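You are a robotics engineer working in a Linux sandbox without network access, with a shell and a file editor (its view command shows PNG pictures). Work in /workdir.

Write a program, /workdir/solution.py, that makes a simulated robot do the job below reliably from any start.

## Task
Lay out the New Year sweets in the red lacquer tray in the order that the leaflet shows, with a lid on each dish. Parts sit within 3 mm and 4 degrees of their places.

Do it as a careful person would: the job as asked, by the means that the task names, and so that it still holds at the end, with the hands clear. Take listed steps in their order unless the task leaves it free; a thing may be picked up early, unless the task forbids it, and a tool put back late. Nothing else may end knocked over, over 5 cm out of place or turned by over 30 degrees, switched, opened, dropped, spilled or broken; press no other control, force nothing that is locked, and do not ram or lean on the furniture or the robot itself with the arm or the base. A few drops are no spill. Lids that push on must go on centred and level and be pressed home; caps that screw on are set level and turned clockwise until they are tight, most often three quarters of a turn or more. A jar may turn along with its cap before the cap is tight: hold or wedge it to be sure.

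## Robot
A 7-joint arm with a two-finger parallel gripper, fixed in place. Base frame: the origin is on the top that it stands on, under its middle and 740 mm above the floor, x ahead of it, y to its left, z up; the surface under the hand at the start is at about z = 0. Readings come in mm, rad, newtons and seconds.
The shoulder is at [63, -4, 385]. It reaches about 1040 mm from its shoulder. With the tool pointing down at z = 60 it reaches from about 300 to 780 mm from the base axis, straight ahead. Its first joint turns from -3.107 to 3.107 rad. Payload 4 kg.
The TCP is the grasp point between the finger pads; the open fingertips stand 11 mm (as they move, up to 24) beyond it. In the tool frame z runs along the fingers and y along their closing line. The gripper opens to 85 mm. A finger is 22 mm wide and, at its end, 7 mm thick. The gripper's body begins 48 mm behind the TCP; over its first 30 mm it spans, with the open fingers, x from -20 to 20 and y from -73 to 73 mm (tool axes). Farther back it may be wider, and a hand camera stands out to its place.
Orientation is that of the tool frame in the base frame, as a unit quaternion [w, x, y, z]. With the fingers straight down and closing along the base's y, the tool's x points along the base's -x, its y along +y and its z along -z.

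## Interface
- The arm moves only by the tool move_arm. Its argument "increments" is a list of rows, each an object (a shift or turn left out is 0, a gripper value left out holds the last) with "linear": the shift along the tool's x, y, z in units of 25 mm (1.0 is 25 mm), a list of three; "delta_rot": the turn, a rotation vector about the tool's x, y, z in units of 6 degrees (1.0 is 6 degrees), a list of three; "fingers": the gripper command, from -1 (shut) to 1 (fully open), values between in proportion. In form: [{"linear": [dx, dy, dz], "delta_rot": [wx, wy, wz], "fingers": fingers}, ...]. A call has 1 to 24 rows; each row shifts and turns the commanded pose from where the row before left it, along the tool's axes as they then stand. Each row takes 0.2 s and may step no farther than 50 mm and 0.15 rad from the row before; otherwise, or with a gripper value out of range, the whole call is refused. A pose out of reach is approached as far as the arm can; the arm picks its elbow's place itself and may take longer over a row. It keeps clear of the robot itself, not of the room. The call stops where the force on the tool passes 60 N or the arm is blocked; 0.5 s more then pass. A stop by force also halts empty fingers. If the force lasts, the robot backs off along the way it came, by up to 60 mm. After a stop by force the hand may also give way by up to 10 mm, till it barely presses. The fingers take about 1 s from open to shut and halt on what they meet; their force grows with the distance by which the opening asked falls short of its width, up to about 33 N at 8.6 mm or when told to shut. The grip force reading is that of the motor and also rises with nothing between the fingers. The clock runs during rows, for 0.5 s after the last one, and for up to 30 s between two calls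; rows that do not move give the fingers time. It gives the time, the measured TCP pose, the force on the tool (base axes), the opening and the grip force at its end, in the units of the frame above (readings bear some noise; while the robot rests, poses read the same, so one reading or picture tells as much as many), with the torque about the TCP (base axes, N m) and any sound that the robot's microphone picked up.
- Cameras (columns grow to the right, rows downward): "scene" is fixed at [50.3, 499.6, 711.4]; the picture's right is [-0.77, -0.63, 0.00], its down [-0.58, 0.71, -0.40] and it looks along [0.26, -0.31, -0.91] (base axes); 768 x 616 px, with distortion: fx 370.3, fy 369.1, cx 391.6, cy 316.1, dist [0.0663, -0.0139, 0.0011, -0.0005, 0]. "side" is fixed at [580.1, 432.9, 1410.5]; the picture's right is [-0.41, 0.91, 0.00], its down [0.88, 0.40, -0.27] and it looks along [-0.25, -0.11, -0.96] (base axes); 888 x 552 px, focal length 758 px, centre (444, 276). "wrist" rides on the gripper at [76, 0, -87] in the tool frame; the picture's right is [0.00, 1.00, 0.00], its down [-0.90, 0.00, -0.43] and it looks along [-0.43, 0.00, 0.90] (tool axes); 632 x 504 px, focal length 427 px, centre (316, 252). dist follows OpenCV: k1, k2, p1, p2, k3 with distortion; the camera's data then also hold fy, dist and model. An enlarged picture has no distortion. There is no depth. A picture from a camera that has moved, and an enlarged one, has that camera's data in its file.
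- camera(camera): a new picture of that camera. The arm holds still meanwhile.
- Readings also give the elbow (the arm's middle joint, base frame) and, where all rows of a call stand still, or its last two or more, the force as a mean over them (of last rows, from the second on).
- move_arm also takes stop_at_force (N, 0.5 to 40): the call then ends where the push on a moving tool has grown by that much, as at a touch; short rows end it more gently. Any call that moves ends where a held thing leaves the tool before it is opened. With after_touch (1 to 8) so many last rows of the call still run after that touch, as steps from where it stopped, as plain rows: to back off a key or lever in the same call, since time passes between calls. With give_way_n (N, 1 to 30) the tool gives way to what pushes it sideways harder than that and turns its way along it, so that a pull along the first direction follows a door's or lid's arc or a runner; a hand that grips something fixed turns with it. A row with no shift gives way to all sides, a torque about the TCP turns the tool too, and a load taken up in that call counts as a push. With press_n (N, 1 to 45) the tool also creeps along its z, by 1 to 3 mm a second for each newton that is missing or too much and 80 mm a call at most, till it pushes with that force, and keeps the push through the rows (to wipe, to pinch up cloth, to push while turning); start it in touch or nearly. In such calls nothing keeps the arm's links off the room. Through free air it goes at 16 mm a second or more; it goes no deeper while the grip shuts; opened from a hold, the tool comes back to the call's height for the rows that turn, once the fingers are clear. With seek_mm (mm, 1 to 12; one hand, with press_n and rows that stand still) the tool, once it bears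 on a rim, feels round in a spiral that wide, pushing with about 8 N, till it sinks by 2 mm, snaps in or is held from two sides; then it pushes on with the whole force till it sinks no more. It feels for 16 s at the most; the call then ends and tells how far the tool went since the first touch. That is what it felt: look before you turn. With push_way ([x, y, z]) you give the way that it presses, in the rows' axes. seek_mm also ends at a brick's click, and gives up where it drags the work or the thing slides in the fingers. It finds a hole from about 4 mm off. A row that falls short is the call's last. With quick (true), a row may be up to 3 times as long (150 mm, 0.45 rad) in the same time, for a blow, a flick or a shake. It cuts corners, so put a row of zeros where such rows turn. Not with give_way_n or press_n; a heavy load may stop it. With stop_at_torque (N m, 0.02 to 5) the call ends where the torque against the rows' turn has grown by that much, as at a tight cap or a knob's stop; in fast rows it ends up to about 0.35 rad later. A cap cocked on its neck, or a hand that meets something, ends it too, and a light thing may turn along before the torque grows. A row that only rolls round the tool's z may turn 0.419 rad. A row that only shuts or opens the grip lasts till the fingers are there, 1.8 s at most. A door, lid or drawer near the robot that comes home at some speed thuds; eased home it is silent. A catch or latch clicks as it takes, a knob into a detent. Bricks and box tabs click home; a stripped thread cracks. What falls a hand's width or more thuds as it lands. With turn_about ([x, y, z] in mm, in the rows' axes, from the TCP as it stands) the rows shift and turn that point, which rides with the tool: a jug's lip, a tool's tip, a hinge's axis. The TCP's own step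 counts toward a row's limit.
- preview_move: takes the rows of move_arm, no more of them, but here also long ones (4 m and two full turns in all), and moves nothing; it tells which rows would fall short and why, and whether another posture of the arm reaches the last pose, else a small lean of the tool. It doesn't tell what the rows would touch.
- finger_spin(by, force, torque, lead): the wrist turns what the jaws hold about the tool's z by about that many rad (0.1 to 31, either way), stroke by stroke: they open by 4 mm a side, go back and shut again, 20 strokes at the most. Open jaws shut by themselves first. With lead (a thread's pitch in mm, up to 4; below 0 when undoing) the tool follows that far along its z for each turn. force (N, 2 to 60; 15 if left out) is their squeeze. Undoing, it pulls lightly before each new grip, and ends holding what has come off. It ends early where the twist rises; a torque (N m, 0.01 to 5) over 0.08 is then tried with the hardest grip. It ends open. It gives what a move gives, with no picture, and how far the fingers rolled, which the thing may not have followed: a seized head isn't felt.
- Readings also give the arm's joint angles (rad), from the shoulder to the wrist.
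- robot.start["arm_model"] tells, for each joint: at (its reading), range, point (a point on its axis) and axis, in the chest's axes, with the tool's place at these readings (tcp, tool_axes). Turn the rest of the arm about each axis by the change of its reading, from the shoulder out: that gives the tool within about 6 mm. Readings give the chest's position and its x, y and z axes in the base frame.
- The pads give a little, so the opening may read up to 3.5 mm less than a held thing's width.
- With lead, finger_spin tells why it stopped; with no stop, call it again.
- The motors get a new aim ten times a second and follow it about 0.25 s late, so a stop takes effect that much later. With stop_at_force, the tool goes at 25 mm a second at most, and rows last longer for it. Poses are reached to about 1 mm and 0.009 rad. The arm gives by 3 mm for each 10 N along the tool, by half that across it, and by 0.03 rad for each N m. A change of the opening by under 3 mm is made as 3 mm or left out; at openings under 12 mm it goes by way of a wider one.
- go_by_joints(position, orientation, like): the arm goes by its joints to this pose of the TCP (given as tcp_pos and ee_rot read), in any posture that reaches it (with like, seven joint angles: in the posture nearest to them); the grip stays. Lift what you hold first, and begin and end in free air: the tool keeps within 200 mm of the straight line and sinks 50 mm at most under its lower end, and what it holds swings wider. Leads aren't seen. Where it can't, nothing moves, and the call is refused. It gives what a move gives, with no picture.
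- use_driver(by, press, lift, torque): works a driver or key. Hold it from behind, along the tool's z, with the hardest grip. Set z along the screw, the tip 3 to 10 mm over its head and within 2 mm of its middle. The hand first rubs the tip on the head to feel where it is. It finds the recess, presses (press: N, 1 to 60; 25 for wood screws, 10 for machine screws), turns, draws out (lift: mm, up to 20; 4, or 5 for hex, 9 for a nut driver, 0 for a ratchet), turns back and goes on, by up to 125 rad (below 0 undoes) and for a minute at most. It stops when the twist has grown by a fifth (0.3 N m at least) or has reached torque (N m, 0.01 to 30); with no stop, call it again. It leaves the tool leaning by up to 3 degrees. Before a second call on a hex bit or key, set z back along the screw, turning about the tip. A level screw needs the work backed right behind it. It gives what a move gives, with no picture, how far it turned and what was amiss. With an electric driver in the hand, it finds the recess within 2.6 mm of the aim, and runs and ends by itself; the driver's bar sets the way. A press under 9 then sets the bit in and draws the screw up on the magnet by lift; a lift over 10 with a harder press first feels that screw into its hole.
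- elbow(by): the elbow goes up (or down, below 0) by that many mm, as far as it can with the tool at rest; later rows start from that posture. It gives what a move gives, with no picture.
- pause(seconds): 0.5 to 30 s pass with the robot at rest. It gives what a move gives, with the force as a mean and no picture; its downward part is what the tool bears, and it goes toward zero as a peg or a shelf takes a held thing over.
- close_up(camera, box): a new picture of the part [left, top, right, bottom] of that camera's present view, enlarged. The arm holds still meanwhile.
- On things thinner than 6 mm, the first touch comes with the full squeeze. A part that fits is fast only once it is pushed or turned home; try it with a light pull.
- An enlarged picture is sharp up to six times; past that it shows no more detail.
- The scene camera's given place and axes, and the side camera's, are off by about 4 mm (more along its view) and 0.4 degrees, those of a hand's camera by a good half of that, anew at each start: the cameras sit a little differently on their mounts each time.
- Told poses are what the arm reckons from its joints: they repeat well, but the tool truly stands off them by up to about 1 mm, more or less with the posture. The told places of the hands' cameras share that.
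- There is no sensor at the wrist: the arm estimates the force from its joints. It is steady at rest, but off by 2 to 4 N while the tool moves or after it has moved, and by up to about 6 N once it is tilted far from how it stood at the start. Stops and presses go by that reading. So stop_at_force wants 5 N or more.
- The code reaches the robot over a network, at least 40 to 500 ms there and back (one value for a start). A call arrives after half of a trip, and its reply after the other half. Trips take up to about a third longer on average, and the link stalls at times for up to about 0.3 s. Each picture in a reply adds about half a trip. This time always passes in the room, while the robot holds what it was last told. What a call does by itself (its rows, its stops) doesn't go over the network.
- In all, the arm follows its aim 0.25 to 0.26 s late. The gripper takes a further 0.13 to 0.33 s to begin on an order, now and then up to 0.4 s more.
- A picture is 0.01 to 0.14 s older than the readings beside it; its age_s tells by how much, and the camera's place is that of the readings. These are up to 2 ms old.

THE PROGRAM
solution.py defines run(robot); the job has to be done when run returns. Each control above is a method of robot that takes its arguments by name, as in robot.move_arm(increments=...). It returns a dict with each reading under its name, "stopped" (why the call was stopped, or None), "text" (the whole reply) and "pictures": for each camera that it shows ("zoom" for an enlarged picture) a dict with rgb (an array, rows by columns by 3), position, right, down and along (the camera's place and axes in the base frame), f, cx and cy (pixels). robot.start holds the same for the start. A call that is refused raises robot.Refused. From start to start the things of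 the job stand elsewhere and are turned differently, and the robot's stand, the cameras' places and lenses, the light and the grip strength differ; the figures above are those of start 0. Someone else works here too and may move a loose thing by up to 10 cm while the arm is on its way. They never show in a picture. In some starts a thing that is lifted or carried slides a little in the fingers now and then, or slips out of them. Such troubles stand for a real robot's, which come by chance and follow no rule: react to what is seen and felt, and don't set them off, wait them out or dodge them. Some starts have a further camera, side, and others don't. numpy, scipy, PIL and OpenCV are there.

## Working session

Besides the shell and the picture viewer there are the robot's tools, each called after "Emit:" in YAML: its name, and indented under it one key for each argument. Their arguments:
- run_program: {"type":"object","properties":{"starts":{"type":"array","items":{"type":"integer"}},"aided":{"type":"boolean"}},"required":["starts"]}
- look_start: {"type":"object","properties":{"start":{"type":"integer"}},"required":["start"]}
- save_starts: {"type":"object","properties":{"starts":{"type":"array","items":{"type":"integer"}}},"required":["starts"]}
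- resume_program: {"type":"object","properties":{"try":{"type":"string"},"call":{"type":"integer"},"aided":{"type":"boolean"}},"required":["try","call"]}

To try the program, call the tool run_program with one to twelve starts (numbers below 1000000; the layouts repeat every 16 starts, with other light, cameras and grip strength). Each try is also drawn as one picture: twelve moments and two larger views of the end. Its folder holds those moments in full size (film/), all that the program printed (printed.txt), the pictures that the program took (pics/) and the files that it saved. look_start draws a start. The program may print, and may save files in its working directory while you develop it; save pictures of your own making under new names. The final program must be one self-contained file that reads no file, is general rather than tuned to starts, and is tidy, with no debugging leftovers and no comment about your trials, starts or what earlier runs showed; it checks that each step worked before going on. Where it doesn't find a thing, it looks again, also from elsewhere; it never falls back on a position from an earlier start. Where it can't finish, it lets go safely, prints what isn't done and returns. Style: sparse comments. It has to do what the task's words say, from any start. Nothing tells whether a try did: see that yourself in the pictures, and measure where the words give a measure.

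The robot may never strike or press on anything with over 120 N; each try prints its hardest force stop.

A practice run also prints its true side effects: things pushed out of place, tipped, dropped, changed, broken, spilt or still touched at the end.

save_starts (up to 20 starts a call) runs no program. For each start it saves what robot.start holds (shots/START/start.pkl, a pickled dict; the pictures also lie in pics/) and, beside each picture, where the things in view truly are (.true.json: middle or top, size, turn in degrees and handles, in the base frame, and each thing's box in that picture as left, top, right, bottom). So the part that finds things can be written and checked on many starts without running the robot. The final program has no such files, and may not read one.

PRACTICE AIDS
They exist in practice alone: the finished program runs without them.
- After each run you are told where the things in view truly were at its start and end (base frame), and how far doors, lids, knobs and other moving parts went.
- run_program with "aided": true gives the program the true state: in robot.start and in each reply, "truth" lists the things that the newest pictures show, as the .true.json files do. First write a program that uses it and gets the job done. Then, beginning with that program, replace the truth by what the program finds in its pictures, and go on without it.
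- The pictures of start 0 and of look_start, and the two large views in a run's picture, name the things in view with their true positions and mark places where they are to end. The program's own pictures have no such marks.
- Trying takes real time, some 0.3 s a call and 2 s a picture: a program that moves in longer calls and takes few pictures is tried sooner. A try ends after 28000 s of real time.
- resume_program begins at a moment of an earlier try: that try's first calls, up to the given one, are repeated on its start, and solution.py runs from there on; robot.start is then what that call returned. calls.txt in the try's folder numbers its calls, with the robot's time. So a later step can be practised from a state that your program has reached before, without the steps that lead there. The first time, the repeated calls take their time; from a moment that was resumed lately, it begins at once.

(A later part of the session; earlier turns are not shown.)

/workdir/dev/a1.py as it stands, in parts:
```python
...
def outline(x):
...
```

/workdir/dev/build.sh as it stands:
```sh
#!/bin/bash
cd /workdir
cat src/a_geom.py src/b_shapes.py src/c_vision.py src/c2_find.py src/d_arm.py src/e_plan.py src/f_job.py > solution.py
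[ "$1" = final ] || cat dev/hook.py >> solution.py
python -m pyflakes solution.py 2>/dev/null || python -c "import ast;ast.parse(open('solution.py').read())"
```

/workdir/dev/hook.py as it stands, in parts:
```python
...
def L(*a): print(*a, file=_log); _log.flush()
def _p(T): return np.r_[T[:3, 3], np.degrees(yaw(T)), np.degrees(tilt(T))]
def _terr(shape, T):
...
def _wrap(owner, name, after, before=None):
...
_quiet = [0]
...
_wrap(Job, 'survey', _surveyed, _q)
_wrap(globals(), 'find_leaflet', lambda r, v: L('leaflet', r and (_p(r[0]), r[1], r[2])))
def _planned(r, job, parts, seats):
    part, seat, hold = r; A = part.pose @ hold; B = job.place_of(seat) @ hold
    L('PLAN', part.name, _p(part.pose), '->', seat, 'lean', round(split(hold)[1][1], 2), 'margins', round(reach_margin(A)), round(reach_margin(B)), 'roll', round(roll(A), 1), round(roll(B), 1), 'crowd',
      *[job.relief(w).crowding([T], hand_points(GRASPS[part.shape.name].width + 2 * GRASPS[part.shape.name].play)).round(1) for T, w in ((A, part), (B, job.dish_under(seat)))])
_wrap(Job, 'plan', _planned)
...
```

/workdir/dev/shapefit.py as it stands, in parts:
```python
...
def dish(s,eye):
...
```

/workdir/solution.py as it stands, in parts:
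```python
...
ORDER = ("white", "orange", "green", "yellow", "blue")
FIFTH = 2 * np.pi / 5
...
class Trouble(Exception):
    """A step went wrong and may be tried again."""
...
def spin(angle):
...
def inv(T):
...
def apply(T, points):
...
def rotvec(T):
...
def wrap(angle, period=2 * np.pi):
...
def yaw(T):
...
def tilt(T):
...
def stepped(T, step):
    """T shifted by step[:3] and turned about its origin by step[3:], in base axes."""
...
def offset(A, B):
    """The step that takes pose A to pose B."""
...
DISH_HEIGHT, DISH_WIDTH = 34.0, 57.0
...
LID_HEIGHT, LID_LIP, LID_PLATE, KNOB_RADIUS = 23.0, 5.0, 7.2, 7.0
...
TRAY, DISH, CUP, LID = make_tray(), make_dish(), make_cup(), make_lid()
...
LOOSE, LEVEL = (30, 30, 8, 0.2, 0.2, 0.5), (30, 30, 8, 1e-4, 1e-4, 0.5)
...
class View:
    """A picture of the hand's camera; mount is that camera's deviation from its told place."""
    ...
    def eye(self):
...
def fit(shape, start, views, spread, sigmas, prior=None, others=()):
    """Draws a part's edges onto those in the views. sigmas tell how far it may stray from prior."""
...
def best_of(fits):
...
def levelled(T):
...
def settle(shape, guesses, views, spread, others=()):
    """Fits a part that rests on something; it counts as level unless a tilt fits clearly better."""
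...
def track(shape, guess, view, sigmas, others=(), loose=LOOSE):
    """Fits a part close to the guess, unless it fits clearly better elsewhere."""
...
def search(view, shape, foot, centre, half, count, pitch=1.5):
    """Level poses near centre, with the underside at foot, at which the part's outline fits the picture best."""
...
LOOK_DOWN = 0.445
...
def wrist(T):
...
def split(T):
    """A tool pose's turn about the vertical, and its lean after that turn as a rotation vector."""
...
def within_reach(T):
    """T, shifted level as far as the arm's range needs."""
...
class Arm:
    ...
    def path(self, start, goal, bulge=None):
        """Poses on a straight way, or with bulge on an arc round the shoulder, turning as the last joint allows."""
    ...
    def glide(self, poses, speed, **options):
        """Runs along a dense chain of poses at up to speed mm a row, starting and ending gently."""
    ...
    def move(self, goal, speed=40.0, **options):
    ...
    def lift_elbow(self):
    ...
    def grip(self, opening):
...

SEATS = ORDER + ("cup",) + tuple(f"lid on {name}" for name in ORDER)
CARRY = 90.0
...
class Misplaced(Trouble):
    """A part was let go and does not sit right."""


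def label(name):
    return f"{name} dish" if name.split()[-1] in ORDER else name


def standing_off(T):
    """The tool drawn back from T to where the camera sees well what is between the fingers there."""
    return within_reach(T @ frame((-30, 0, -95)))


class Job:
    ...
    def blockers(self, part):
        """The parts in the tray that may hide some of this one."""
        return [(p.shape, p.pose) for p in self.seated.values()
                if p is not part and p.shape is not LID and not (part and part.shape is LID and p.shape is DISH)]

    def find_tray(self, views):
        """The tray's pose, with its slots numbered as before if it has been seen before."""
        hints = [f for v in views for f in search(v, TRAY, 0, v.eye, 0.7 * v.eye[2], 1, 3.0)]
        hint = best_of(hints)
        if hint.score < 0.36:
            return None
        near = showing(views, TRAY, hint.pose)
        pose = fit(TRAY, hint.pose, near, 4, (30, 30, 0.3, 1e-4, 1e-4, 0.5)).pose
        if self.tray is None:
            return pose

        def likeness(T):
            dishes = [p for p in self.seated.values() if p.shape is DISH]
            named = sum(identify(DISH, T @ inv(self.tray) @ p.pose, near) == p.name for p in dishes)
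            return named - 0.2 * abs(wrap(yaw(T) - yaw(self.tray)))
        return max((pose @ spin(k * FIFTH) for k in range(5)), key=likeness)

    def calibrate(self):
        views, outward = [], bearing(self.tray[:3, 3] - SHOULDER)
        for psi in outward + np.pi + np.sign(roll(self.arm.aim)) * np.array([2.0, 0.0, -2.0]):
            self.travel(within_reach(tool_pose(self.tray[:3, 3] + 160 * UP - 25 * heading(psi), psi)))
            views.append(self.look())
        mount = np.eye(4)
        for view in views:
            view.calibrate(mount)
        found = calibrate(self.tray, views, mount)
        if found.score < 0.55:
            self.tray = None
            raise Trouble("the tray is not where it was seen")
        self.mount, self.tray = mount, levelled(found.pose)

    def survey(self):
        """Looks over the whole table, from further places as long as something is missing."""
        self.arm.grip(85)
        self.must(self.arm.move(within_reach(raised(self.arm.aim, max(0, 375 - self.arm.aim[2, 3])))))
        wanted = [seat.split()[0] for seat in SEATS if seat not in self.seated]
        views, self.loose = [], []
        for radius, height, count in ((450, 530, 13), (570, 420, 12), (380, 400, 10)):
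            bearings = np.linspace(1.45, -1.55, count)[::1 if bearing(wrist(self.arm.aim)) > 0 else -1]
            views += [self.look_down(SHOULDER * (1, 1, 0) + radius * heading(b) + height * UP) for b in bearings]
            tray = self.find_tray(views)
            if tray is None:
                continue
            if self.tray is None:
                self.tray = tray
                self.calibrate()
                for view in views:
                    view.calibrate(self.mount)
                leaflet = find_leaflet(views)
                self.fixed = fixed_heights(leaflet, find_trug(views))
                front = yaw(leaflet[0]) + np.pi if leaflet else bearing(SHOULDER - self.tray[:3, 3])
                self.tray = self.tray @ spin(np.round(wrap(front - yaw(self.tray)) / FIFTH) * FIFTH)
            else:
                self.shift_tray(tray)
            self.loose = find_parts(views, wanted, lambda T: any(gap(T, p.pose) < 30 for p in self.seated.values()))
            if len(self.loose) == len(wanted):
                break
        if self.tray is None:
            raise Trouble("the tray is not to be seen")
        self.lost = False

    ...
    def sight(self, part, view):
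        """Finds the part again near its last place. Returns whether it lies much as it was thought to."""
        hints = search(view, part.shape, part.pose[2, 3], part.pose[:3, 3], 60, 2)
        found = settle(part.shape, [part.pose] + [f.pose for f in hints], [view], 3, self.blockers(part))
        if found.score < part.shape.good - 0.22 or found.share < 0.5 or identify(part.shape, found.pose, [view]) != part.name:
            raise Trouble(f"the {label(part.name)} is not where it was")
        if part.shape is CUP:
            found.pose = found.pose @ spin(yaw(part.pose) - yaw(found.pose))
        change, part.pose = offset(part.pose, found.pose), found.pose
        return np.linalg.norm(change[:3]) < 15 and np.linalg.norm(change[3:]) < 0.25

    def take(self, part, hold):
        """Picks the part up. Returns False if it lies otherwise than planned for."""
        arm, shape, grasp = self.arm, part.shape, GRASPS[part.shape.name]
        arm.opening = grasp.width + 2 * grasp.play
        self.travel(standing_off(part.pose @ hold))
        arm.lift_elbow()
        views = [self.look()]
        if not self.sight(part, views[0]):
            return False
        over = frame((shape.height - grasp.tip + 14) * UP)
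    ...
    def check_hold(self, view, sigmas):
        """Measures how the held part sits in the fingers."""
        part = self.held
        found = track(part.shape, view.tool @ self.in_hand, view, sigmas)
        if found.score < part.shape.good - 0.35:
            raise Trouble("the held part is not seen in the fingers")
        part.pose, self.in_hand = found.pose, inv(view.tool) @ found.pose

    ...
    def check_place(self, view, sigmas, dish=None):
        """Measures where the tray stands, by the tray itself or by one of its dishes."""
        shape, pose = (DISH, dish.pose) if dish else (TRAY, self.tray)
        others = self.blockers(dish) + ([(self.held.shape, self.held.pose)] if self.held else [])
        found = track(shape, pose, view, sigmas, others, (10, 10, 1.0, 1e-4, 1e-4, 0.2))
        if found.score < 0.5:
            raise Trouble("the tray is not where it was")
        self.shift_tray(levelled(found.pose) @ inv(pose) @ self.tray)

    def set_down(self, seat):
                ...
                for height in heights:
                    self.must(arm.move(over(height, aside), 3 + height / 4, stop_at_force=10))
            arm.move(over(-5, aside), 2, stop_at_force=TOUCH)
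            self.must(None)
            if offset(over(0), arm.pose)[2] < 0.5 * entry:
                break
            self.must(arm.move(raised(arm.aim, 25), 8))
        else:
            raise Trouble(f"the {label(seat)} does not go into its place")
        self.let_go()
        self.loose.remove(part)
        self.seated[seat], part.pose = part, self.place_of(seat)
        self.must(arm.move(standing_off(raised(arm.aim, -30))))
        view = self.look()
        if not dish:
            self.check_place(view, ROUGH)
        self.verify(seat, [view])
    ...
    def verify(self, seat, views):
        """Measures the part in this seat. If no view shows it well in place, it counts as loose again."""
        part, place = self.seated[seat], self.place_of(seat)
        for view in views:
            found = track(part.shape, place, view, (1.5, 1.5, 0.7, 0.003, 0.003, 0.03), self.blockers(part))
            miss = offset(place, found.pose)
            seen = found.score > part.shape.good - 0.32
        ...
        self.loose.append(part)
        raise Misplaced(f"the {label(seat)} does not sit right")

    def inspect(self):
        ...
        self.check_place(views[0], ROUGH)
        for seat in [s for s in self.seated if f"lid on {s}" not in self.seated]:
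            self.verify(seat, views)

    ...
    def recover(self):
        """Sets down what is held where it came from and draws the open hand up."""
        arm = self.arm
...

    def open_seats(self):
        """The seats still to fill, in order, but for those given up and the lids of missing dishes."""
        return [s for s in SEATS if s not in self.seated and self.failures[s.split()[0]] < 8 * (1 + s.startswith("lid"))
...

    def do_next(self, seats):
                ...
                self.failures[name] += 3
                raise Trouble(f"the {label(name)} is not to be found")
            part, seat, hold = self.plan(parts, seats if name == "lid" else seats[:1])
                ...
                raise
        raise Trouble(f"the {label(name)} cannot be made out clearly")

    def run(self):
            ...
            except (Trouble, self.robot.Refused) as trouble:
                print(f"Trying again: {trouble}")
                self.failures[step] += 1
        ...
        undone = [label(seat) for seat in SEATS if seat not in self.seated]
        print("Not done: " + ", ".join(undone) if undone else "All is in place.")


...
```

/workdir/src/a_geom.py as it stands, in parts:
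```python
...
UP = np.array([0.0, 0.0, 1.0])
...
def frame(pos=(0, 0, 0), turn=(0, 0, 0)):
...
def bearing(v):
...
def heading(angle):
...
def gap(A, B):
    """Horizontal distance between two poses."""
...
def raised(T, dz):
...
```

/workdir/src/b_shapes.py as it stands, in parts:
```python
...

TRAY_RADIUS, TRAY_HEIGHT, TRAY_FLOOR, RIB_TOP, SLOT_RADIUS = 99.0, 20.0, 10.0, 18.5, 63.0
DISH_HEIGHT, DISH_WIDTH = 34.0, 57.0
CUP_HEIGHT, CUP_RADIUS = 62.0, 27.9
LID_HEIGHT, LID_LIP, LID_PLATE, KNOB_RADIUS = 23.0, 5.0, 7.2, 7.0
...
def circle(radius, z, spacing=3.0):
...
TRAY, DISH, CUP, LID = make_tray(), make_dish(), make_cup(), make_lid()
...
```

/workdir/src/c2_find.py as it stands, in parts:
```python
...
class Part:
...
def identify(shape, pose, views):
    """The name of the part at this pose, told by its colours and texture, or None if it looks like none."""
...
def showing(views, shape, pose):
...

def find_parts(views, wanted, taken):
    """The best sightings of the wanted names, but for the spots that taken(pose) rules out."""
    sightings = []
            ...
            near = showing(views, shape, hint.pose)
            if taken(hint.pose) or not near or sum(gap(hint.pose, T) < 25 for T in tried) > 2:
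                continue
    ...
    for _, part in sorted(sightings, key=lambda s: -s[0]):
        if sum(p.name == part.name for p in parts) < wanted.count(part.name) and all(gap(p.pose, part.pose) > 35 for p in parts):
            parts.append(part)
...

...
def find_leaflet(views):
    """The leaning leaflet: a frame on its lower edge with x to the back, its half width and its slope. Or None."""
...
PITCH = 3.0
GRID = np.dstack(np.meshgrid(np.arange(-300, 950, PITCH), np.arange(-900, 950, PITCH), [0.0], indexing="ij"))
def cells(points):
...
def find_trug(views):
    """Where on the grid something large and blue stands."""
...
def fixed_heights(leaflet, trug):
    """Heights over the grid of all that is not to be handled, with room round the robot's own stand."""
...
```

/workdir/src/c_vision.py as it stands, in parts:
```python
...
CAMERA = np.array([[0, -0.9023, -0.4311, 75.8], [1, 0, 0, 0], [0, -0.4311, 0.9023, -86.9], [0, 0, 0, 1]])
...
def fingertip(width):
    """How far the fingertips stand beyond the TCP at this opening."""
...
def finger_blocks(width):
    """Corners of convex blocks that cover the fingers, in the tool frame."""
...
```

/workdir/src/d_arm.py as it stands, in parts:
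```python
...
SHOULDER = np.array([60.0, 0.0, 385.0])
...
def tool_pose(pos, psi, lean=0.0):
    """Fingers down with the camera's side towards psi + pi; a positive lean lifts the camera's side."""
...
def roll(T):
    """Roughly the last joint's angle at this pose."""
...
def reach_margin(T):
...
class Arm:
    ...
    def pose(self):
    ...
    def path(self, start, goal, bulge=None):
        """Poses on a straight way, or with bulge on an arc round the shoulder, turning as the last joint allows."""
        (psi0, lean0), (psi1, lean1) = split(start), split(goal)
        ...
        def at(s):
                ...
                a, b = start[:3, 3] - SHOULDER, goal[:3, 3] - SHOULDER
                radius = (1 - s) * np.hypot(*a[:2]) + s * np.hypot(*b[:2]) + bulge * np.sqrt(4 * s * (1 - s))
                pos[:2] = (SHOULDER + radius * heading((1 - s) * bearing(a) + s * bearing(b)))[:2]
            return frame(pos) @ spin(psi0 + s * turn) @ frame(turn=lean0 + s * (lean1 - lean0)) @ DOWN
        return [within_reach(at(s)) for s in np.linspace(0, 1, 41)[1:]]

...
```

View /workdir/dev/v.png

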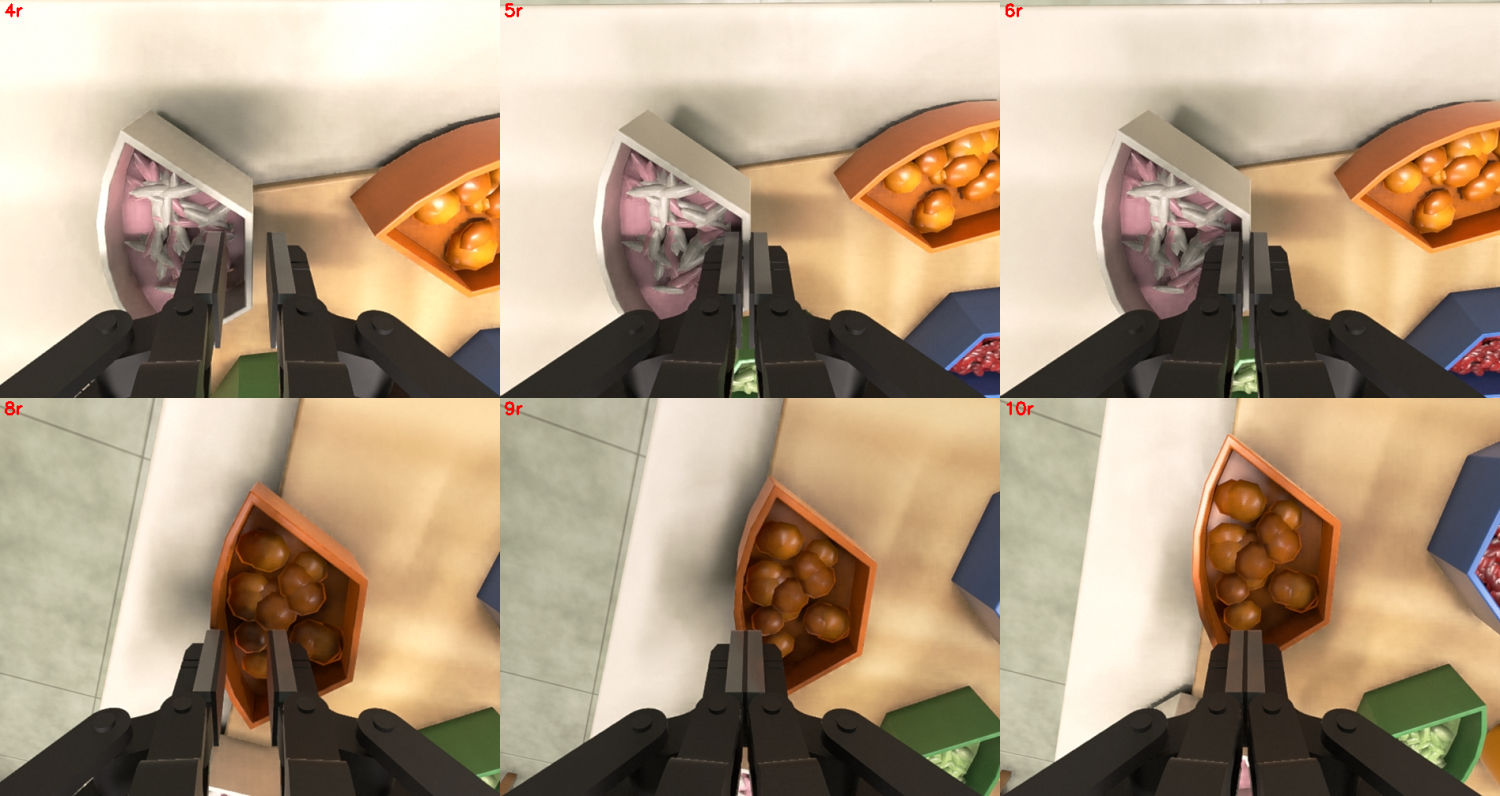

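```bash
cd /workdir && cp -r src dev/src_v1
cat > src/e_plan.py <<'E'


# ---------------------------------------------------------------- choosing grasps and ways

@dataclass
class Grasp:
    """A way to take a part: the width between the pads, the play on each side, and where on it the fingertips go."""
    width: float
    play: float
    tips: tuple
    turns: tuple
    cost: float = 0.0

    @property
    def opening(self):
        return self.width + 2 * self.play

    def filled(self, width):
        """Whether the fingers hold the part when they stand this far apart."""
        return abs(width + 0.5 - self.width) < min(3.5, 0.55 * self.width)


ROUND, ACROSS = tuple(np.arange(24) * np.pi / 12), (-np.pi / 2, np.pi / 2)
LEANS = np.linspace(-0.5, 0.5, 21)
# A dish with no room round it is taken by one wall, above its sweets.
GRASPS = {"dish": [Grasp(DISH_WIDTH, 5.5, (0, 0, 21), ACROSS),
                   Grasp(3.4, 6.0, (-27.0, 0, 26.5), ACROSS, 7.0), Grasp(4.2, 6.0, (26.8, 0, 26.5), ACROSS, 8.0)],
          "cup": [Grasp(2 * CUP_RADIUS, 7.0, (0, 0, CUP_HEIGHT - 20), ROUND)],
          "lid": [Grasp(2 * KNOB_RADIUS, 8.0, (0, 0, LID_PLATE + 3.5), ROUND)]}
# Points on the camera's lines of sight to a held part, in the tool frame.
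SIGHT = np.array([CAMERA[:3, 3] * (1 - s) + np.multiply((x, y, 20), s)
                  for x, y, s in product((0, 25, 50), (-40, 0, 40), (0.2, 0.35, 0.5, 0.65))])


def hand_points(width):
    """Points on the fingers, the gripper, its camera and the wrist, in the tool frame."""
    body = list(product((-22, 22), (-45, 45), (-48, -80)))
    camera = list(product((55, 104), (-24, 24), (-74, -122)))
    blocks = finger_blocks(width) + [np.array(body), np.array(camera)]
    points = [np.unique((b[:, None] + b).reshape(-1, 3) / 2, axis=0) for b in blocks]
    return np.concatenate(points + [circle(r, z, 20)[0] for r, z in ((45, -85), (48, -135), (80, -190), (55, -250), (55, -310))])


def holds(shape, grasp):
    """The tool poses, in the part's frame, at which it may be held, and what each costs."""
    poses, costs = [], []
    for psi, lean in product(grasp.turns, LEANS):
        tips = grasp.tips + (9 if shape is LID else 4) * abs(np.sin(lean)) * UP
        poses.append(tool_pose(tips, psi, lean) @ frame(-fingertip(grasp.width) * UP))
        costs.append(grasp.cost + 6 * abs(lean))
    return np.array(poses), np.array(costs)


def body_points(shape):
    return np.r_[shape.outline[0] * (1, 1, 0), shape.outline[0]][::3]


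def cover(points, value=1.0):
    """The grid with this value all over the outline of the points."""
    blank = np.zeros(GRID.shape[:2], np.float32)
    return cv2.fillConvexPoly(blank, cv2.convexHull(cells(points)[:, ::-1].copy()), float(value))


def spread_out(poses, points):
    """The grid cells and heights of these tool points, for each of the tool poses."""
    poses = np.array(poses)
    world = points @ poses[:, :3, :3].transpose(0, 2, 1) + poses[:, None, :3, 3]
    return tuple(cells(world).transpose(2, 0, 1)), world[..., 2]


class Relief:
    """A height map, widened by several margins."""

    def __init__(self, heights):
        self.heights, self.levels = heights, []
        for margin, weight in ((0, 12.0), (6, 2.0), (12, 0.6), (21, 0.2)):
            size = 2 * int(margin / PITCH) + 1
            wide = cv2.dilate(heights, cv2.getStructuringElement(cv2.MORPH_ELLIPSE, (size, size)))
            self.levels.append((np.where(wide > 0, wide + margin, -50), weight))

    def crowding(self, poses, points):
        """How badly these tool points come near things, for each of the tool poses."""
        where, z = spread_out(poses, points)
        return sum(weight * np.sqrt((z < level[where]).sum(1)) for level, weight in self.levels)

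    def overflight(self, poses, points, ground):
        """Over how long a stretch of the way these tool points are above things, or beyond the known ground."""
        where, _ = spread_out(poses, points)
        risk = np.minimum(1, 5 * (self.heights[where] > 0).mean(1)) + 4 * (1 - ground[where]).mean(1)
        return sum(r * gap(a, b) for r, a, b in zip(risk, poses, poses[1:]))


def strain(T):
    """How near the arm comes to the end of its reach or of its last joint at this pose."""
    margin = min(reach_margin(T), reach_margin(raised(T, 40)))
    return max(0, 20 - margin) * 0.12 + max(0, -margin) * 4 + max(0, abs(roll(T)) - 2.5) * 3
E
python - <<'E'
import re
p='/workdir/src/d_arm.py'; s=open(p).read()
s=s.replace('''"""Poses on a straight way, or with bulge on an arc round the shoulder, turning as the last joint allows."""''','''"""Poses on a straight way, or on an arc round the shoulder that swerves by bulge and suits the last joint."""''')
s=s.replace('''                radius = (1 - s) * np.hypot(*a[:2]) + s * np.hypot(*b[:2]) + bulge * np.sqrt(4 * s * (1 - s))
                pos[:2] = (SHOULDER + radius * heading((1 - s) * bearing(a) + s * bearing(b)))[:2]
''','''                radius = (1 - s) * np.hypot(*a[:2]) + s * np.hypot(*b[:2])
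                aside = bulge * np.sqrt(4 * s * (1 - s)) * heading(bearing(b - a) + np.pi / 2)
                pos[:2] = (SHOULDER + radius * heading((1 - s) * bearing(a) + s * bearing(b)) + aside)[:2]
''')
open(p,'w').write(s)
p='/workdir/src/b_shapes.py'; s=open(p).read()
s=s.replace("TRAY_RADIUS, TRAY_HEIGHT, TRAY_FLOOR, RIB_TOP, SLOT_RADIUS = 99.0, 20.0, 10.0, 18.5, 63.0","TRAY_HEIGHT, TRAY_FLOOR, SLOT_RADIUS = 20.0, 10.0, 63.0")
open(p,'w').write(s)
E
grep -n "TRAY_RADIUS\|RIB_TOP" src/*.py dev/*.py | head; cat dev/p2.py | head -50; cat dev/vlib.py | head -40
```

```text
exec(open('p1.py').read().split('for s in range')[0])
for s in range(16):
    T=truth(s); j=Job(R)
    tr=[x for x in T if 'lacq' in x['name']][0]; j.tray=tpose(tr)@spin(np.pi/2+FIFTH/2)
    hp=hand_points(68); H,c=holds(DISH)
    out=[]
    for k,n in enumerate(ORDER):
        P=j.place_of(n); cost=j.hold_costs(DISH,P,None)+c; i=cost.argmin(); W=apply(P@H[i],hp)
        d=np.maximum.reduce([W[:,0]-100,W[:,1]-210,W[:,2]-100])
        if cost[i]>3: out.append((P[:2,3].round(),round(np.degrees(yaw(P))),round(cost[i]),'lean',round(split(H[i])[1][1],2),'plate',d.min().round(),hp[d.argmin()].round()))
    if out: print(s,tr['centre'],out)
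import sys, pickle, glob, time
sys.path.insert(0,'/workdir/dev')
from mont import mont
from truth import truth
exec(''.join(open('/workdir/src/'+f).read() for f in ('a_geom.py','b_shapes.py','c_vision.py','c2_find.py','d_arm.py')).replace('        pull = np.c_','        self.rows, self.str = rows, weight\n        pull = np.c_'))
np.set_printoptions(precision=2,suppress=True,linewidth=200)
RUNS=sorted(glob.glob('/workdir/runs/006_start*'))+['/workdir/runs/005_start4']
def shape_of(n): return TRAY if 'lacq' in n else CUP if 'cup' in n else LID if n.endswith('lid') else DISH if n.endswith('dish') else None
def load(run):
    L=pickle.load(open(run+'/log.pkl','rb')); M=np.eye(4); T={}
    for t,r in L:
        for x in r['truth']:
            if shape_of(x['name']): T[(x['name'],*x['centre'][:2])]=x
    return [(t,View(r['pictures']['wrist'],85.1,M)) for t,r in L],list(T.values()),M
def tpose(x): return frame(np.array(x['centre'])-UP*shape_of(x['name']).height/2)@spin(np.radians(x['yaw']))
def perr(T,x):
    sh=shape_of(x['name']); c=apply(T,UP*sh.height/2)
    return np.r_[c-x['centre'],np.degrees(wrap(yaw(T)-np.radians(x['yaw']),sh.period)) if sh.period else 0,np.degrees(tilt(T))-x['tilt']]
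def draw(v,items,im=None,col=(255,0,0)):
    im=v.rgb[:,:,::-1].copy() if im is None else im
    for sh,T in items:
        rows=sh.edges(apply(inv(T),v.eye)); P=apply(T,rows[:,:3])
        for p,ok in zip(v.project(P),v.shows(P)):
            if np.abs(p).max()<3000: cv2.circle(im,tuple(int(a*16) for a in p),12,col if ok else (0,255,0),-1,cv2.LINE_AA,4)
    return im
```

```bash
cd /workdir && cat > src/f_job.py <<'E'


# ---------------------------------------------------------------- the job

SEATS = ORDER + ("cup",) + tuple(f"lid on {name}" for name in ORDER)
# Least heights of the empty hand and of a carried part on the way.
ROAM, CARRY = 90.0, 58.0
TOUCH = 7.0
# How far something may be from where it is expected: in x, y, z and about them.
ROUGH, FINE = (2, 2, 1.0, 1e-4, 1e-4, 0.02), (0.4, 0.4, 0.3, 1e-4, 1e-4, 0.005)
UNMOVED = (0.3, 0.3, 0.3, 0.005, 0.005, 0.006)


class Slipped(Trouble):
    """A part left the fingers."""


class Misplaced(Trouble):
    """A part was let go and does not sit right."""


class TrayMoved(Trouble):
    """The tray has to be found anew."""


def label(name):
    return f"{name} dish" if name.split()[-1] in ORDER else name


def standing_off(T):
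    """The tool drawn back from T to where the camera sees well what is between the fingers there."""
    return within_reach(T @ frame((-30, 0, -95)))


class Job:
    def __init__(self, robot):
        self.robot, self.arm = robot, Arm(robot)
        self.mount = np.eye(4)
        self.fixed = fixed_heights(None, np.zeros(GRID.shape[:2], bool))
        self.tray, self.ground = None, 0
        self.loose, self.seated = [], {}
        self.held = self.grasp = self.in_hand = self.origin = None
        self.failures, self.failed_holds = Counter(), []
        self.lost, self.sought = True, None

    # ---- looking and getting about

    def look(self):
        return View(self.robot.camera(camera="wrist")["pictures"]["wrist"], self.arm.width, self.mount)

    def relief(self, without=None):
        heights = self.fixed
        things = [(TRAY, self.tray)] if self.tray is not None else []
        things += [(p.shape, p.pose) for p in self.loose + list(self.seated.values()) if p not in (without, self.held)]
        for shape, pose in things:
            tops = [apply(pose, shape.outline[0] + UP)] + [apply(pose, circle(KNOB_RADIUS, LID_HEIGHT)[0])] * (shape is LID)
            for top in tops:
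                heights = np.maximum(heights, cover(top, top[:, 2].max()))
        return Relief(heights)

    def must(self, stopped):
        if self.held and self.arm.width < max(1.0, self.grasp.width - 6):
            raise Slipped(f"the {label(self.held.name)} slipped out of the fingers")
        if stopped:
            raise Trouble(stopped)

    def travel(self, goal):
        """Goes up, across and down to the goal by the clearest way; what is held stays low and over bare ground."""
        arm, relief, points = self.arm, self.relief(), hand_points(self.arm.width)
        if self.held:
            load = apply(self.in_hand, body_points(self.held.shape))
            points = np.r_[points, load]
        lowest = (CARRY if self.held else ROAM) - min((points @ T[2, :3]).min() for T in (arm.aim, goal))
        if gap(arm.aim, goal) < 70 and np.linalg.norm(offset(arm.aim, goal)[3:]) < 0.3:
            lowest = max(arm.aim[2, 3], goal[2, 3])
        ways = []
        for rise, bulge in product((0, 12, 28, 50, 90, 180), (0, 40, -40, 80, -80, 120, -120)):
            ends = [within_reach(raised(T, max(0, lowest + rise - T[2, 3]))) for T in (arm.aim, goal)]
            way = arm.path(*ends, bulge)
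            crowding = relief.crowding(way, points)
            cost = (crowding + crowding ** 2 / 4).mean() + 0.003 * rise + 0.002 * abs(bulge)
            if self.held:
                cost += 0.012 * rise + 0.006 * relief.overflight(way, load, self.ground)
            ways.append((cost, ends[0], way))
        _, above, way = min(ways, key=lambda w: w[0])
        if above[2, 3] > arm.aim[2, 3] + 2:
            self.must(arm.move(above, 20 if self.held else 40))
        self.must(arm.glide(way, 25 if self.held else 45))
        if way[-1][2, 3] > goal[2, 3] + 2:
            self.must(arm.move(goal, 12, stop_at_force=15))

    def look_down(self, eye):
        T = tool_pose((0, 0, 0), bearing(eye - SHOULDER) - np.pi / 2, LOOK_DOWN)
        self.travel(within_reach(frame(eye - apply(T, CAMERA[:3, 3])) @ T))
        self.arm.lift_elbow()
        return self.look()

    # ---- finding the tray and the parts

    def shift_tray(self, pose):
        for part in self.seated.values():
            part.pose = pose @ inv(self.tray) @ part.pose
        self.tray = pose

    def blockers(self, part):
        """The parts in the tray that may hide some of this one."""
        return [(p.shape, p.pose) for p in self.seated.values()
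                if p is not part and p.shape is not LID and not (part and part.shape is LID and p.shape is DISH)]

    def find_tray(self, views):
        """The tray's pose, with its slots numbered as before if it has been seen before."""
        hints = [f for v in views for f in search(v, TRAY, 0, v.eye, 0.7 * v.eye[2], 1, 3.0)]
        hint = best_of(hints)
        if hint.score < 0.36:
            return None
        near = showing(views, TRAY, hint.pose)
        pose = fit(TRAY, hint.pose, near, 4, (30, 30, 0.3, 1e-4, 1e-4, 0.5)).pose
        if self.tray is None:
            return pose

        def likeness(T):
            dishes = [p for p in self.seated.values() if p.shape is DISH]
            named = sum(identify(DISH, T @ inv(self.tray) @ p.pose, near) == p.name for p in dishes)
            return named - 0.2 * abs(wrap(yaw(T) - yaw(self.tray)))
        return max((pose @ spin(k * FIFTH) for k in range(5)), key=likeness)

    def calibrate(self):
        views, outward = [], bearing(self.tray[:3, 3] - SHOULDER)
        for psi in outward + np.pi + np.sign(roll(self.arm.aim)) * np.array([2.0, 0.0, -2.0]):
            self.travel(within_reach(tool_pose(self.tray[:3, 3] + 160 * UP - 25 * heading(psi), psi)))
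            views.append(self.look())
        mount = np.eye(4)
        for view in views:
            view.calibrate(mount)
        found = calibrate(self.tray, views, mount)
        if found.score < 0.55:
            self.tray = None
            raise TrayMoved("the tray is not where it was seen")
        self.mount, self.tray = mount, levelled(found.pose)

    def survey(self):
        """Looks over the whole table, from further places as long as something is missing."""
        self.arm.grip(85)
        self.must(self.arm.move(within_reach(raised(self.arm.aim, max(0, 375 - self.arm.aim[2, 3])))))
        wanted = [seat.split()[0] for seat in SEATS if seat not in self.seated]
        views, self.loose = [], []
        for radius, height, count in ((450, 530, 13), (570, 420, 12), (380, 400, 10)):
            bearings = np.linspace(1.45, -1.55, count)[::1 if bearing(wrist(self.arm.aim)) > 0 else -1]
            views += [self.look_down(SHOULDER * (1, 1, 0) + radius * heading(b) + height * UP) for b in bearings]
            tray = self.find_tray(views)
            if tray is None:
                continue
            if self.tray is None:
                self.tray = tray
                self.calibrate()
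                for view in views:
                    view.calibrate(self.mount)
                leaflet = find_leaflet(views)
                self.fixed = fixed_heights(leaflet, find_trug(views))
                front = yaw(leaflet[0]) + np.pi if leaflet else bearing(SHOULDER - self.tray[:3, 3])
                self.tray = self.tray @ spin(np.round(wrap(front - yaw(self.tray)) / FIFTH) * FIFTH)
            else:
                self.shift_tray(tray)
            self.loose = find_parts(views, wanted, self.seated.values())
            if len(self.loose) == len(wanted):
                break
        if self.tray is None:
            raise TrayMoved("the tray is not to be seen")
        self.ground = np.maximum(self.ground, cover(GRID[self.relief().heights > 0]))
        self.lost, self.sought = False, None

    def look_round(self, part):
        """Looks for a part near its last place, and for others that it may have pushed."""
        self.arm.grip(85)
        spot = part.pose[:3, 3] * (1, 1, 0)
        views = [self.look_down(spot + 360 * UP + 70 * heading(bearing(spot - SHOULDER) + a)) for a in (1, -1, np.pi)]
        found = find_parts(views, [p.name for p in self.loose], self.seated.values())
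        kept = [p for p in self.loose if p is not part
                and not any(f.name == p.name and (p.shape is not LID or gap(f.pose, p.pose) < 35) for f in found)]
        self.lost, self.sought = len(kept + found) != len(self.loose), None
        self.loose = kept + found

    # ---- taking a part

    def dish_under(self, seat):
        return self.seated[seat.split()[-1]] if seat.startswith("lid") else None

    def place_of(self, seat):
        if seat in ORDER:
            return self.tray @ spin(ORDER.index(seat) * FIFTH) @ frame((SLOT_RADIUS, 0, TRAY_FLOOR))
        if seat == "cup":
            return self.tray @ frame(TRAY_FLOOR * UP)
        return raised(self.dish_under(seat).pose, DISH_HEIGHT - LID_LIP)

    def awkwardness(self, grasp, tools, without):
        where, z = spread_out(tools, SIGHT)
        hidden = np.sqrt((z < self.fixed[where]).sum(1))
        return self.relief(without).crowding(tools, hand_points(grasp.opening)) + hidden + [strain(T) for T in tools]

    def plan(self, parts, seats):
        """The next of these parts, its seat, its grasp and its hold, such that the others can be done too."""
        shape, choices, tables = parts[0].shape, [], []
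        for grasp in GRASPS[shape.name]:
            poses, costs = holds(shape, grasp)
            taking = np.array([self.awkwardness(grasp, p.pose @ poses, p) for p in parts])
            setting = np.array([self.awkwardness(grasp, self.place_of(s) @ poses, self.dish_under(s)) for s in seats])
            if shape is CUP:
                setting = np.tile(setting.reshape(-1, len(LEANS)).min(0), (1, len(ROUND)))
            for where, hold in (failed[1:] for failed in self.failed_holds if failed[0] is grasp):
                alike = np.array([np.linalg.norm(offset(hold, T)[3:]) < 0.25 for T in poses])
                taking += 4 * np.outer([gap(p.pose, where) < 20 for p in parts], alike)
            choices += [(grasp, T) for T in poses]
            tables.append(taking[:, None] + setting + costs)
        costs = np.concatenate(tables, axis=2)
        i, j = min(zip(*linear_sum_assignment(costs.min(2))), key=lambda pair: costs[pair].min())
        return parts[i], seats[j], *choices[costs[i, j].argmin()]

    def sight(self, part, view):
        """Finds the part again near its last place. Returns whether it lies much as it was thought to."""
        hints = search(view, part.shape, part.pose[2, 3], part.pose[:3, 3], 60, 2)
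        found = settle(part.shape, [part.pose] + [f.pose for f in hints], [view], 3, self.blockers(part))
        if found.score < part.shape.good - 0.22 or found.share < 0.5 or identify(part.shape, found.pose, [view]) != part.name:
            raise Trouble(f"the {label(part.name)} is not where it was")
        if any(same_spot(Part(part.name, part.shape, found.pose), p) for p in self.seated.values()):
            raise Trouble(f"the {label(part.name)} is not where it was")
        if part.shape is CUP:
            found.pose = found.pose @ spin(yaw(part.pose) - yaw(found.pose))
        change, part.pose = offset(part.pose, found.pose), found.pose
        return np.linalg.norm(change[:3]) < 15 and np.linalg.norm(change[3:]) < 0.25

    def take(self, part, grasp, hold):
        """Picks the part up. Returns False if it lies otherwise than planned for."""
        arm, shape = self.arm, part.shape
        arm.opening = grasp.opening
        self.travel(standing_off(part.pose @ hold))
        arm.lift_elbow()
        views = [self.look()]
        if not self.sight(part, views[0]):
            return False
        over = frame((shape.height - grasp.tips[2] + 14) * UP)
        self.must(arm.move(part.pose @ over @ hold, 15, stop_at_force=10))
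        views.append(self.look())
        found = settle(shape, [part.pose], views, 1.5, self.blockers(part))
        if gap(found.pose, part.pose) > 8 or fit(shape, found.pose, views[1:], 1, LOOSE).score < shape.good - 0.3:
            self.must(arm.move(standing_off(arm.aim)))
            return False
        part.pose = found.pose
        if reach_margin(part.pose @ hold) < -2:
            raise Trouble(f"the {label(part.name)} is out of reach with this hold")
        self.must(arm.move(part.pose @ over @ frame(-6 * UP) @ hold, 8, stop_at_force=TOUCH))
        arm.move(part.pose @ hold, 4, stop_at_force=TOUCH)
        if np.linalg.norm(offset(arm.pose, part.pose @ hold)[:3]) > 4.5:
            raise Trouble(f"the fingers did not get down round the {label(part.name)}")
        reached = arm.pose
        arm.grip(grasp.width - 12)
        if not grasp.filled(arm.width):
            raise Trouble(f"the fingers did not close on the {label(part.name)}")
        self.held, self.grasp = part, grasp
        self.in_hand = frame((inv(reached) @ part.pose @ hold)[:3, 3] * (1, 0, 1)) @ inv(hold)
        self.origin = part.pose
        self.must(arm.move(raised(arm.aim, 30), 10))
        self.check_hold(self.look(), (2, 2, 2, 0.02, 0.02, 0.04))
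        return True

    def check_hold(self, view, sigmas):
        """Measures how the held part sits in the fingers."""
        part = self.held
        found = track(part.shape, view.tool @ self.in_hand, view, sigmas)
        if found.score < part.shape.good - 0.35:
            raise Trouble(f"the {label(part.name)} is not seen in the fingers")
        part.pose, self.in_hand = found.pose, inv(view.tool) @ found.pose

    # ---- setting it down

    def check_place(self, view, sigmas, dish=None):
        """Measures where the tray stands, by the tray itself or by one of its dishes."""
        shape, pose = (DISH, dish.pose) if dish else (TRAY, self.tray)
        others = self.blockers(dish) + ([(self.held.shape, self.held.pose)] if self.held else [])
        found = track(shape, pose, view, sigmas, others, (10, 10, 1.0, 1e-4, 1e-4, 0.2))
        if found.score < 0.5:
            raise TrayMoved("the tray is not where it was")
        self.shift_tray(levelled(found.pose) @ inv(pose) @ self.tray)

    def set_down(self, seat):
        arm, part, dish = self.arm, self.held, self.dish_under(seat)
        entry = LID_LIP if dish else TRAY_HEIGHT - TRAY_FLOOR
        turn = np.eye(4)
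        if part.shape is CUP:
            tools = [self.place_of(seat) @ spin(a) @ inv(self.in_hand) for a in ROUND]
            turning = np.abs([wrap(roll(T) - roll(arm.aim)) for T in tools])
            turn = spin(ROUND[np.argmin(self.awkwardness(self.grasp, tools, part) + 0.1 * turning)])

        def over(height, aside=(0, 0)):
            return self.place_of(seat) @ frame((*aside, height)) @ turn @ inv(self.in_hand)

        for aside in ((0, 0), (0, 0), (1, 0), (-1, 0), (0, 1), (0, -1)):
            behind = over(0) @ frame((-38, 0, -50))
            self.travel(within_reach(raised(behind, max(0, over(52)[2, 3] - behind[2, 3]))))
            arm.lift_elbow()
            for sigmas, heights in ((ROUGH, (52, entry + 20)), (FINE, (entry + 8, entry + 4.5, entry + 1.5))):
                view = self.look()
                self.check_hold(view, UNMOVED)
                self.check_place(view, sigmas, dish)
                if reach_margin(over(0)) < -1:
                    raise Trouble(f"the place of the {label(seat)} is out of reach with this hold")
                for height in heights:
                    self.must(arm.move(over(height, aside), 3 + height / 4, stop_at_force=10))
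            arm.move(over(-5, aside), 2, stop_at_force=TOUCH)
            self.must(None)
            if offset(over(0), arm.pose)[2] < 0.5 * entry:
                break
            self.must(arm.move(raised(arm.aim, 25), 8))
        else:
            raise Trouble(f"the {label(seat)} does not go into its place")
        self.let_go()
        self.loose.remove(part)
        self.seated[seat], part.pose = part, self.place_of(seat)
        self.must(arm.move(standing_off(raised(arm.aim, -30))))
        view = self.look()
        if not dish:
            self.check_place(view, ROUGH)
        self.verify(seat, [view])

    def let_go(self):
        self.held.pose, self.held = self.arm.pose @ self.in_hand, None
        self.arm.grip(self.grasp.width + 10)
        self.must(self.arm.move(raised(self.arm.aim, 30), 8))

    def verify(self, seat, views):
        """Measures the part in this seat. If no view shows it well in place, it counts as loose again."""
        part, place = self.seated[seat], self.place_of(seat)
        for view in views:
            found = track(part.shape, place, view, (1.5, 1.5, 0.7, 0.003, 0.003, 0.03), self.blockers(part))
            miss = offset(place, found.pose)
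            seen = found.score > part.shape.good - 0.32
            turned = abs(miss[5]) > 0.055 and part.shape is not CUP
            if seen and np.hypot(*miss[:2]) < 2.4 and miss[2] < 2.2 and tilt(found.pose) < 0.045 and not turned:
                part.pose = stepped(place, miss * (1, 1, 0, 0, 0, 1))
                return
        del self.seated[seat]
        part.pose = found.pose if seen else place
        self.loose.append(part)
        raise Misplaced(f"the {label(seat)} does not sit right")

    def inspect(self):
        """Checks from above all that is in the tray; the lids bear witness for their dishes."""
        views = [self.look_down(self.tray[:3, 3] + 300 * UP + 30 * heading(a)) for a in (0, np.pi)]
        self.check_place(views[0], ROUGH)
        for seat in [s for s in self.seated if f"lid on {s}" not in self.seated]:
            self.verify(seat, views)

    # ---- the whole

    def recover(self):
        """Sets down what is held where it came from and draws the open hand up."""
        arm, part = self.arm, self.held
        arm.grip(arm.opening)
        if part:
            try:
                self.must(None)
                self.travel(within_reach(raised(self.origin, 25) @ inv(self.in_hand)))
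            except Trouble:
                pass
            for _ in range(4):
                if arm.width < max(1.0, self.grasp.width - 6) or arm.move(raised(arm.aim, -40), 5, stop_at_force=TOUCH):
                    break
            part.pose = arm.pose @ self.in_hand
        self.held = None
        arm.grip(arm.width + 10)
        arm.move(raised(arm.aim, 60), 10, stop_at_force=20)

    def open_seats(self):
        """The seats still to fill, in order, but for those given up and the lids of missing dishes."""
        return [s for s in SEATS if s not in self.seated and self.failures[s.split()[0]] < 8 * (1 + s.startswith("lid"))
                and (not s.startswith("lid") or s.split()[-1] in self.seated)]

    def do_next(self, seats):
        name = seats[0].split()[0]
        for _ in range(4):
            parts = [p for p in self.loose if p.name == name]
            if not parts:
                self.failures[name] += 3
                self.lost = True
                raise Trouble(f"the {label(name)} is not to be found")
            part, seat, grasp, hold = self.plan(parts, seats if name == "lid" else seats[:1])
            self.sought = part
            self.failed_holds.append((grasp, part.pose, hold))
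            try:
                if self.take(part, grasp, hold):
                    self.set_down(seat)
                    self.failed_holds, self.sought = [], None
                    return
            except (Slipped, TrayMoved):
                self.failed_holds.pop()
                raise
        raise Trouble(f"the {label(name)} cannot be made out clearly")

    def run(self):
        while sum(self.failures.values()) < 40 and self.failures["looking"] < 5:
            step = "looking"
            try:
                if self.sought in self.loose and not self.lost:
                    self.look_round(self.sought)
                if self.lost:
                    self.survey()
                seats = self.open_seats()
                if not seats:
                    self.inspect()
                    break
                step = seats[0].split()[0]
                self.do_next(seats)
            except Misplaced as trouble:
                print(f"Trying again: {trouble}")
                self.failures[step] += 1
                self.sought = self.loose[-1]
            except (Trouble, self.robot.Refused) as trouble:
                print(f"Trying again: {trouble}")
                self.failures[step] += 1
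                self.lost |= isinstance(trouble, TrayMoved)
                self.recover()
        self.arm.move(within_reach(raised(self.arm.aim, max(0, 250 - self.arm.aim[2, 3]))), stop_at_force=20)
        undone = [label(seat) for seat in SEATS if seat not in self.seated]
        print("Not done: " + ", ".join(undone) if undone else "All is in place.")


def run(robot):
    Job(robot).run()
E
python - <<'E'
p='/workdir/src/c2_find.py'; s=open(p).read()
s=s.replace('''def find_parts(views, wanted, taken):
    """The best sightings of the wanted names, but for the spots that taken(pose) rules out."""''','''def same_spot(a, b):
    return a.shape is b.shape and np.linalg.norm((a.pose @ a.shape.rim - b.pose @ b.shape.rim)[:3, 3] * (1, 1, 2)) < 28


def find_parts(views, wanted, known):
    """The best sightings of the wanted names, apart from the known parts."""''')
s=s.replace("if taken(hint.pose) or not near or","if not near or")
s=s.replace("and all(gap(p.pose, part.pose) > 35 for p in parts):","and not any(same_spot(part, p) for p in [*parts, *known]):")
open(p,'w').write(s)
p='/workdir/dev/hook.py'; s=open(p).read()
s=s.replace("part, seat, hold = r;","part, seat, grasp, hold = r;").replace("hand_points(GRASPS[part.shape.name].width + 2 * GRASPS[part.shape.name].play)","hand_points(grasp.opening)").replace("'->', seat, 'lean'","'->', seat, grasp.tips, 'lean'")
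s=s.replace("_wrap(globals(), 'find_leaflet'",'''def _looked(r, job, part):
    _quiet[0] = 0
    L('ROUND', part.name, _p(part.pose), 'lost', job.lost, 'pics', len(_pics), 'cpu', round(time.time() - _t0))
    for p in job.loose:
        if gap(p.pose, part.pose) < 150: L('   ', p.name, _p(p.pose), _terr(p.shape, p.pose))
    L('    true', [(x['name'].split()[0], x['centre'], x['yaw'], x['tilt']) for x in _truth.get('now', []) if 'yaw' in x and np.hypot(*(x['centre'][:2] - part.pose[:2, 3])) < 120 and 'board' not in x['name']])
    _pics[-1]['round'] = (part.name, part.pose, [(p.name, p.pose) for p in job.loose])
_wrap(Job, 'look_round', _looked, _q)
_wrap(globals(), 'find_leaflet\'''')
open(p,'w').write(s)
E
cat > dev/chaos.py <<'E'

# ==== dev: drops parts on purpose
import random
_rnd = random.Random(); _job = []; _count = [None]; _drops = [0]
CHAOS = 0.5
_wrap(Job, '__init__', lambda r, job, robot: _job.append(job))
def _arm_count(r, job, *a):
    if r and _rnd.random() < CHAOS and job.failures[job.held.name] < 4 + 5 * (job.held.name == 'lid'): _count[0] = _rnd.randint(2, 30)
    else: _count[0] = None
_wrap(Job, 'take', _arm_count)
_plain = Arm.follow
def _chaotic(arm, poses, **o):
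    job = _job[0]
    if not job.held or _count[0] is None: return _plain(arm, poses, **o)
    if _count[0] > len(poses):
        _count[0] -= len(poses); return _plain(arm, poses, **o)
    k, _count[0] = _count[0], None
    k = min(k, 20)
    keep = arm.opening; rows = []; at = arm.aim
    for i, T in enumerate((poses + [poses[-1]] * 4)[:k + 4]):
        step = inv(at) @ T; at = T
        rows.append({"linear": (step[:3, 3] / 25).tolist(), "delta_rot": (rotvec(step) / np.radians(6)).tolist(), "fingers": (keep if i < k - 1 else min(85, job.grasp.width + 22)) / 42.5 - 1})
    arm.reply = arm.robot.move_arm(increments=rows); arm.aim = arm.pose
    L('DROP', job.held.name, _p(arm.pose @ job.in_hand))
    arm.move(raised(arm.aim, 40), 10) if False else None
    arm.reply = dict(arm.reply, width=0.0); arm.opening = min(85, job.grasp.width + 22)
    job.held.pose, job.held = arm.pose @ job.in_hand, None
    raise Slipped('dropped on purpose')
Arm.follow = _chaotic
E
dev/build.sh; cat dev/chaos.py >> solution.py; python -c "
import solution" ; rm -f log.txt; rm -rf __pycache__
```

```text
(no output)
```

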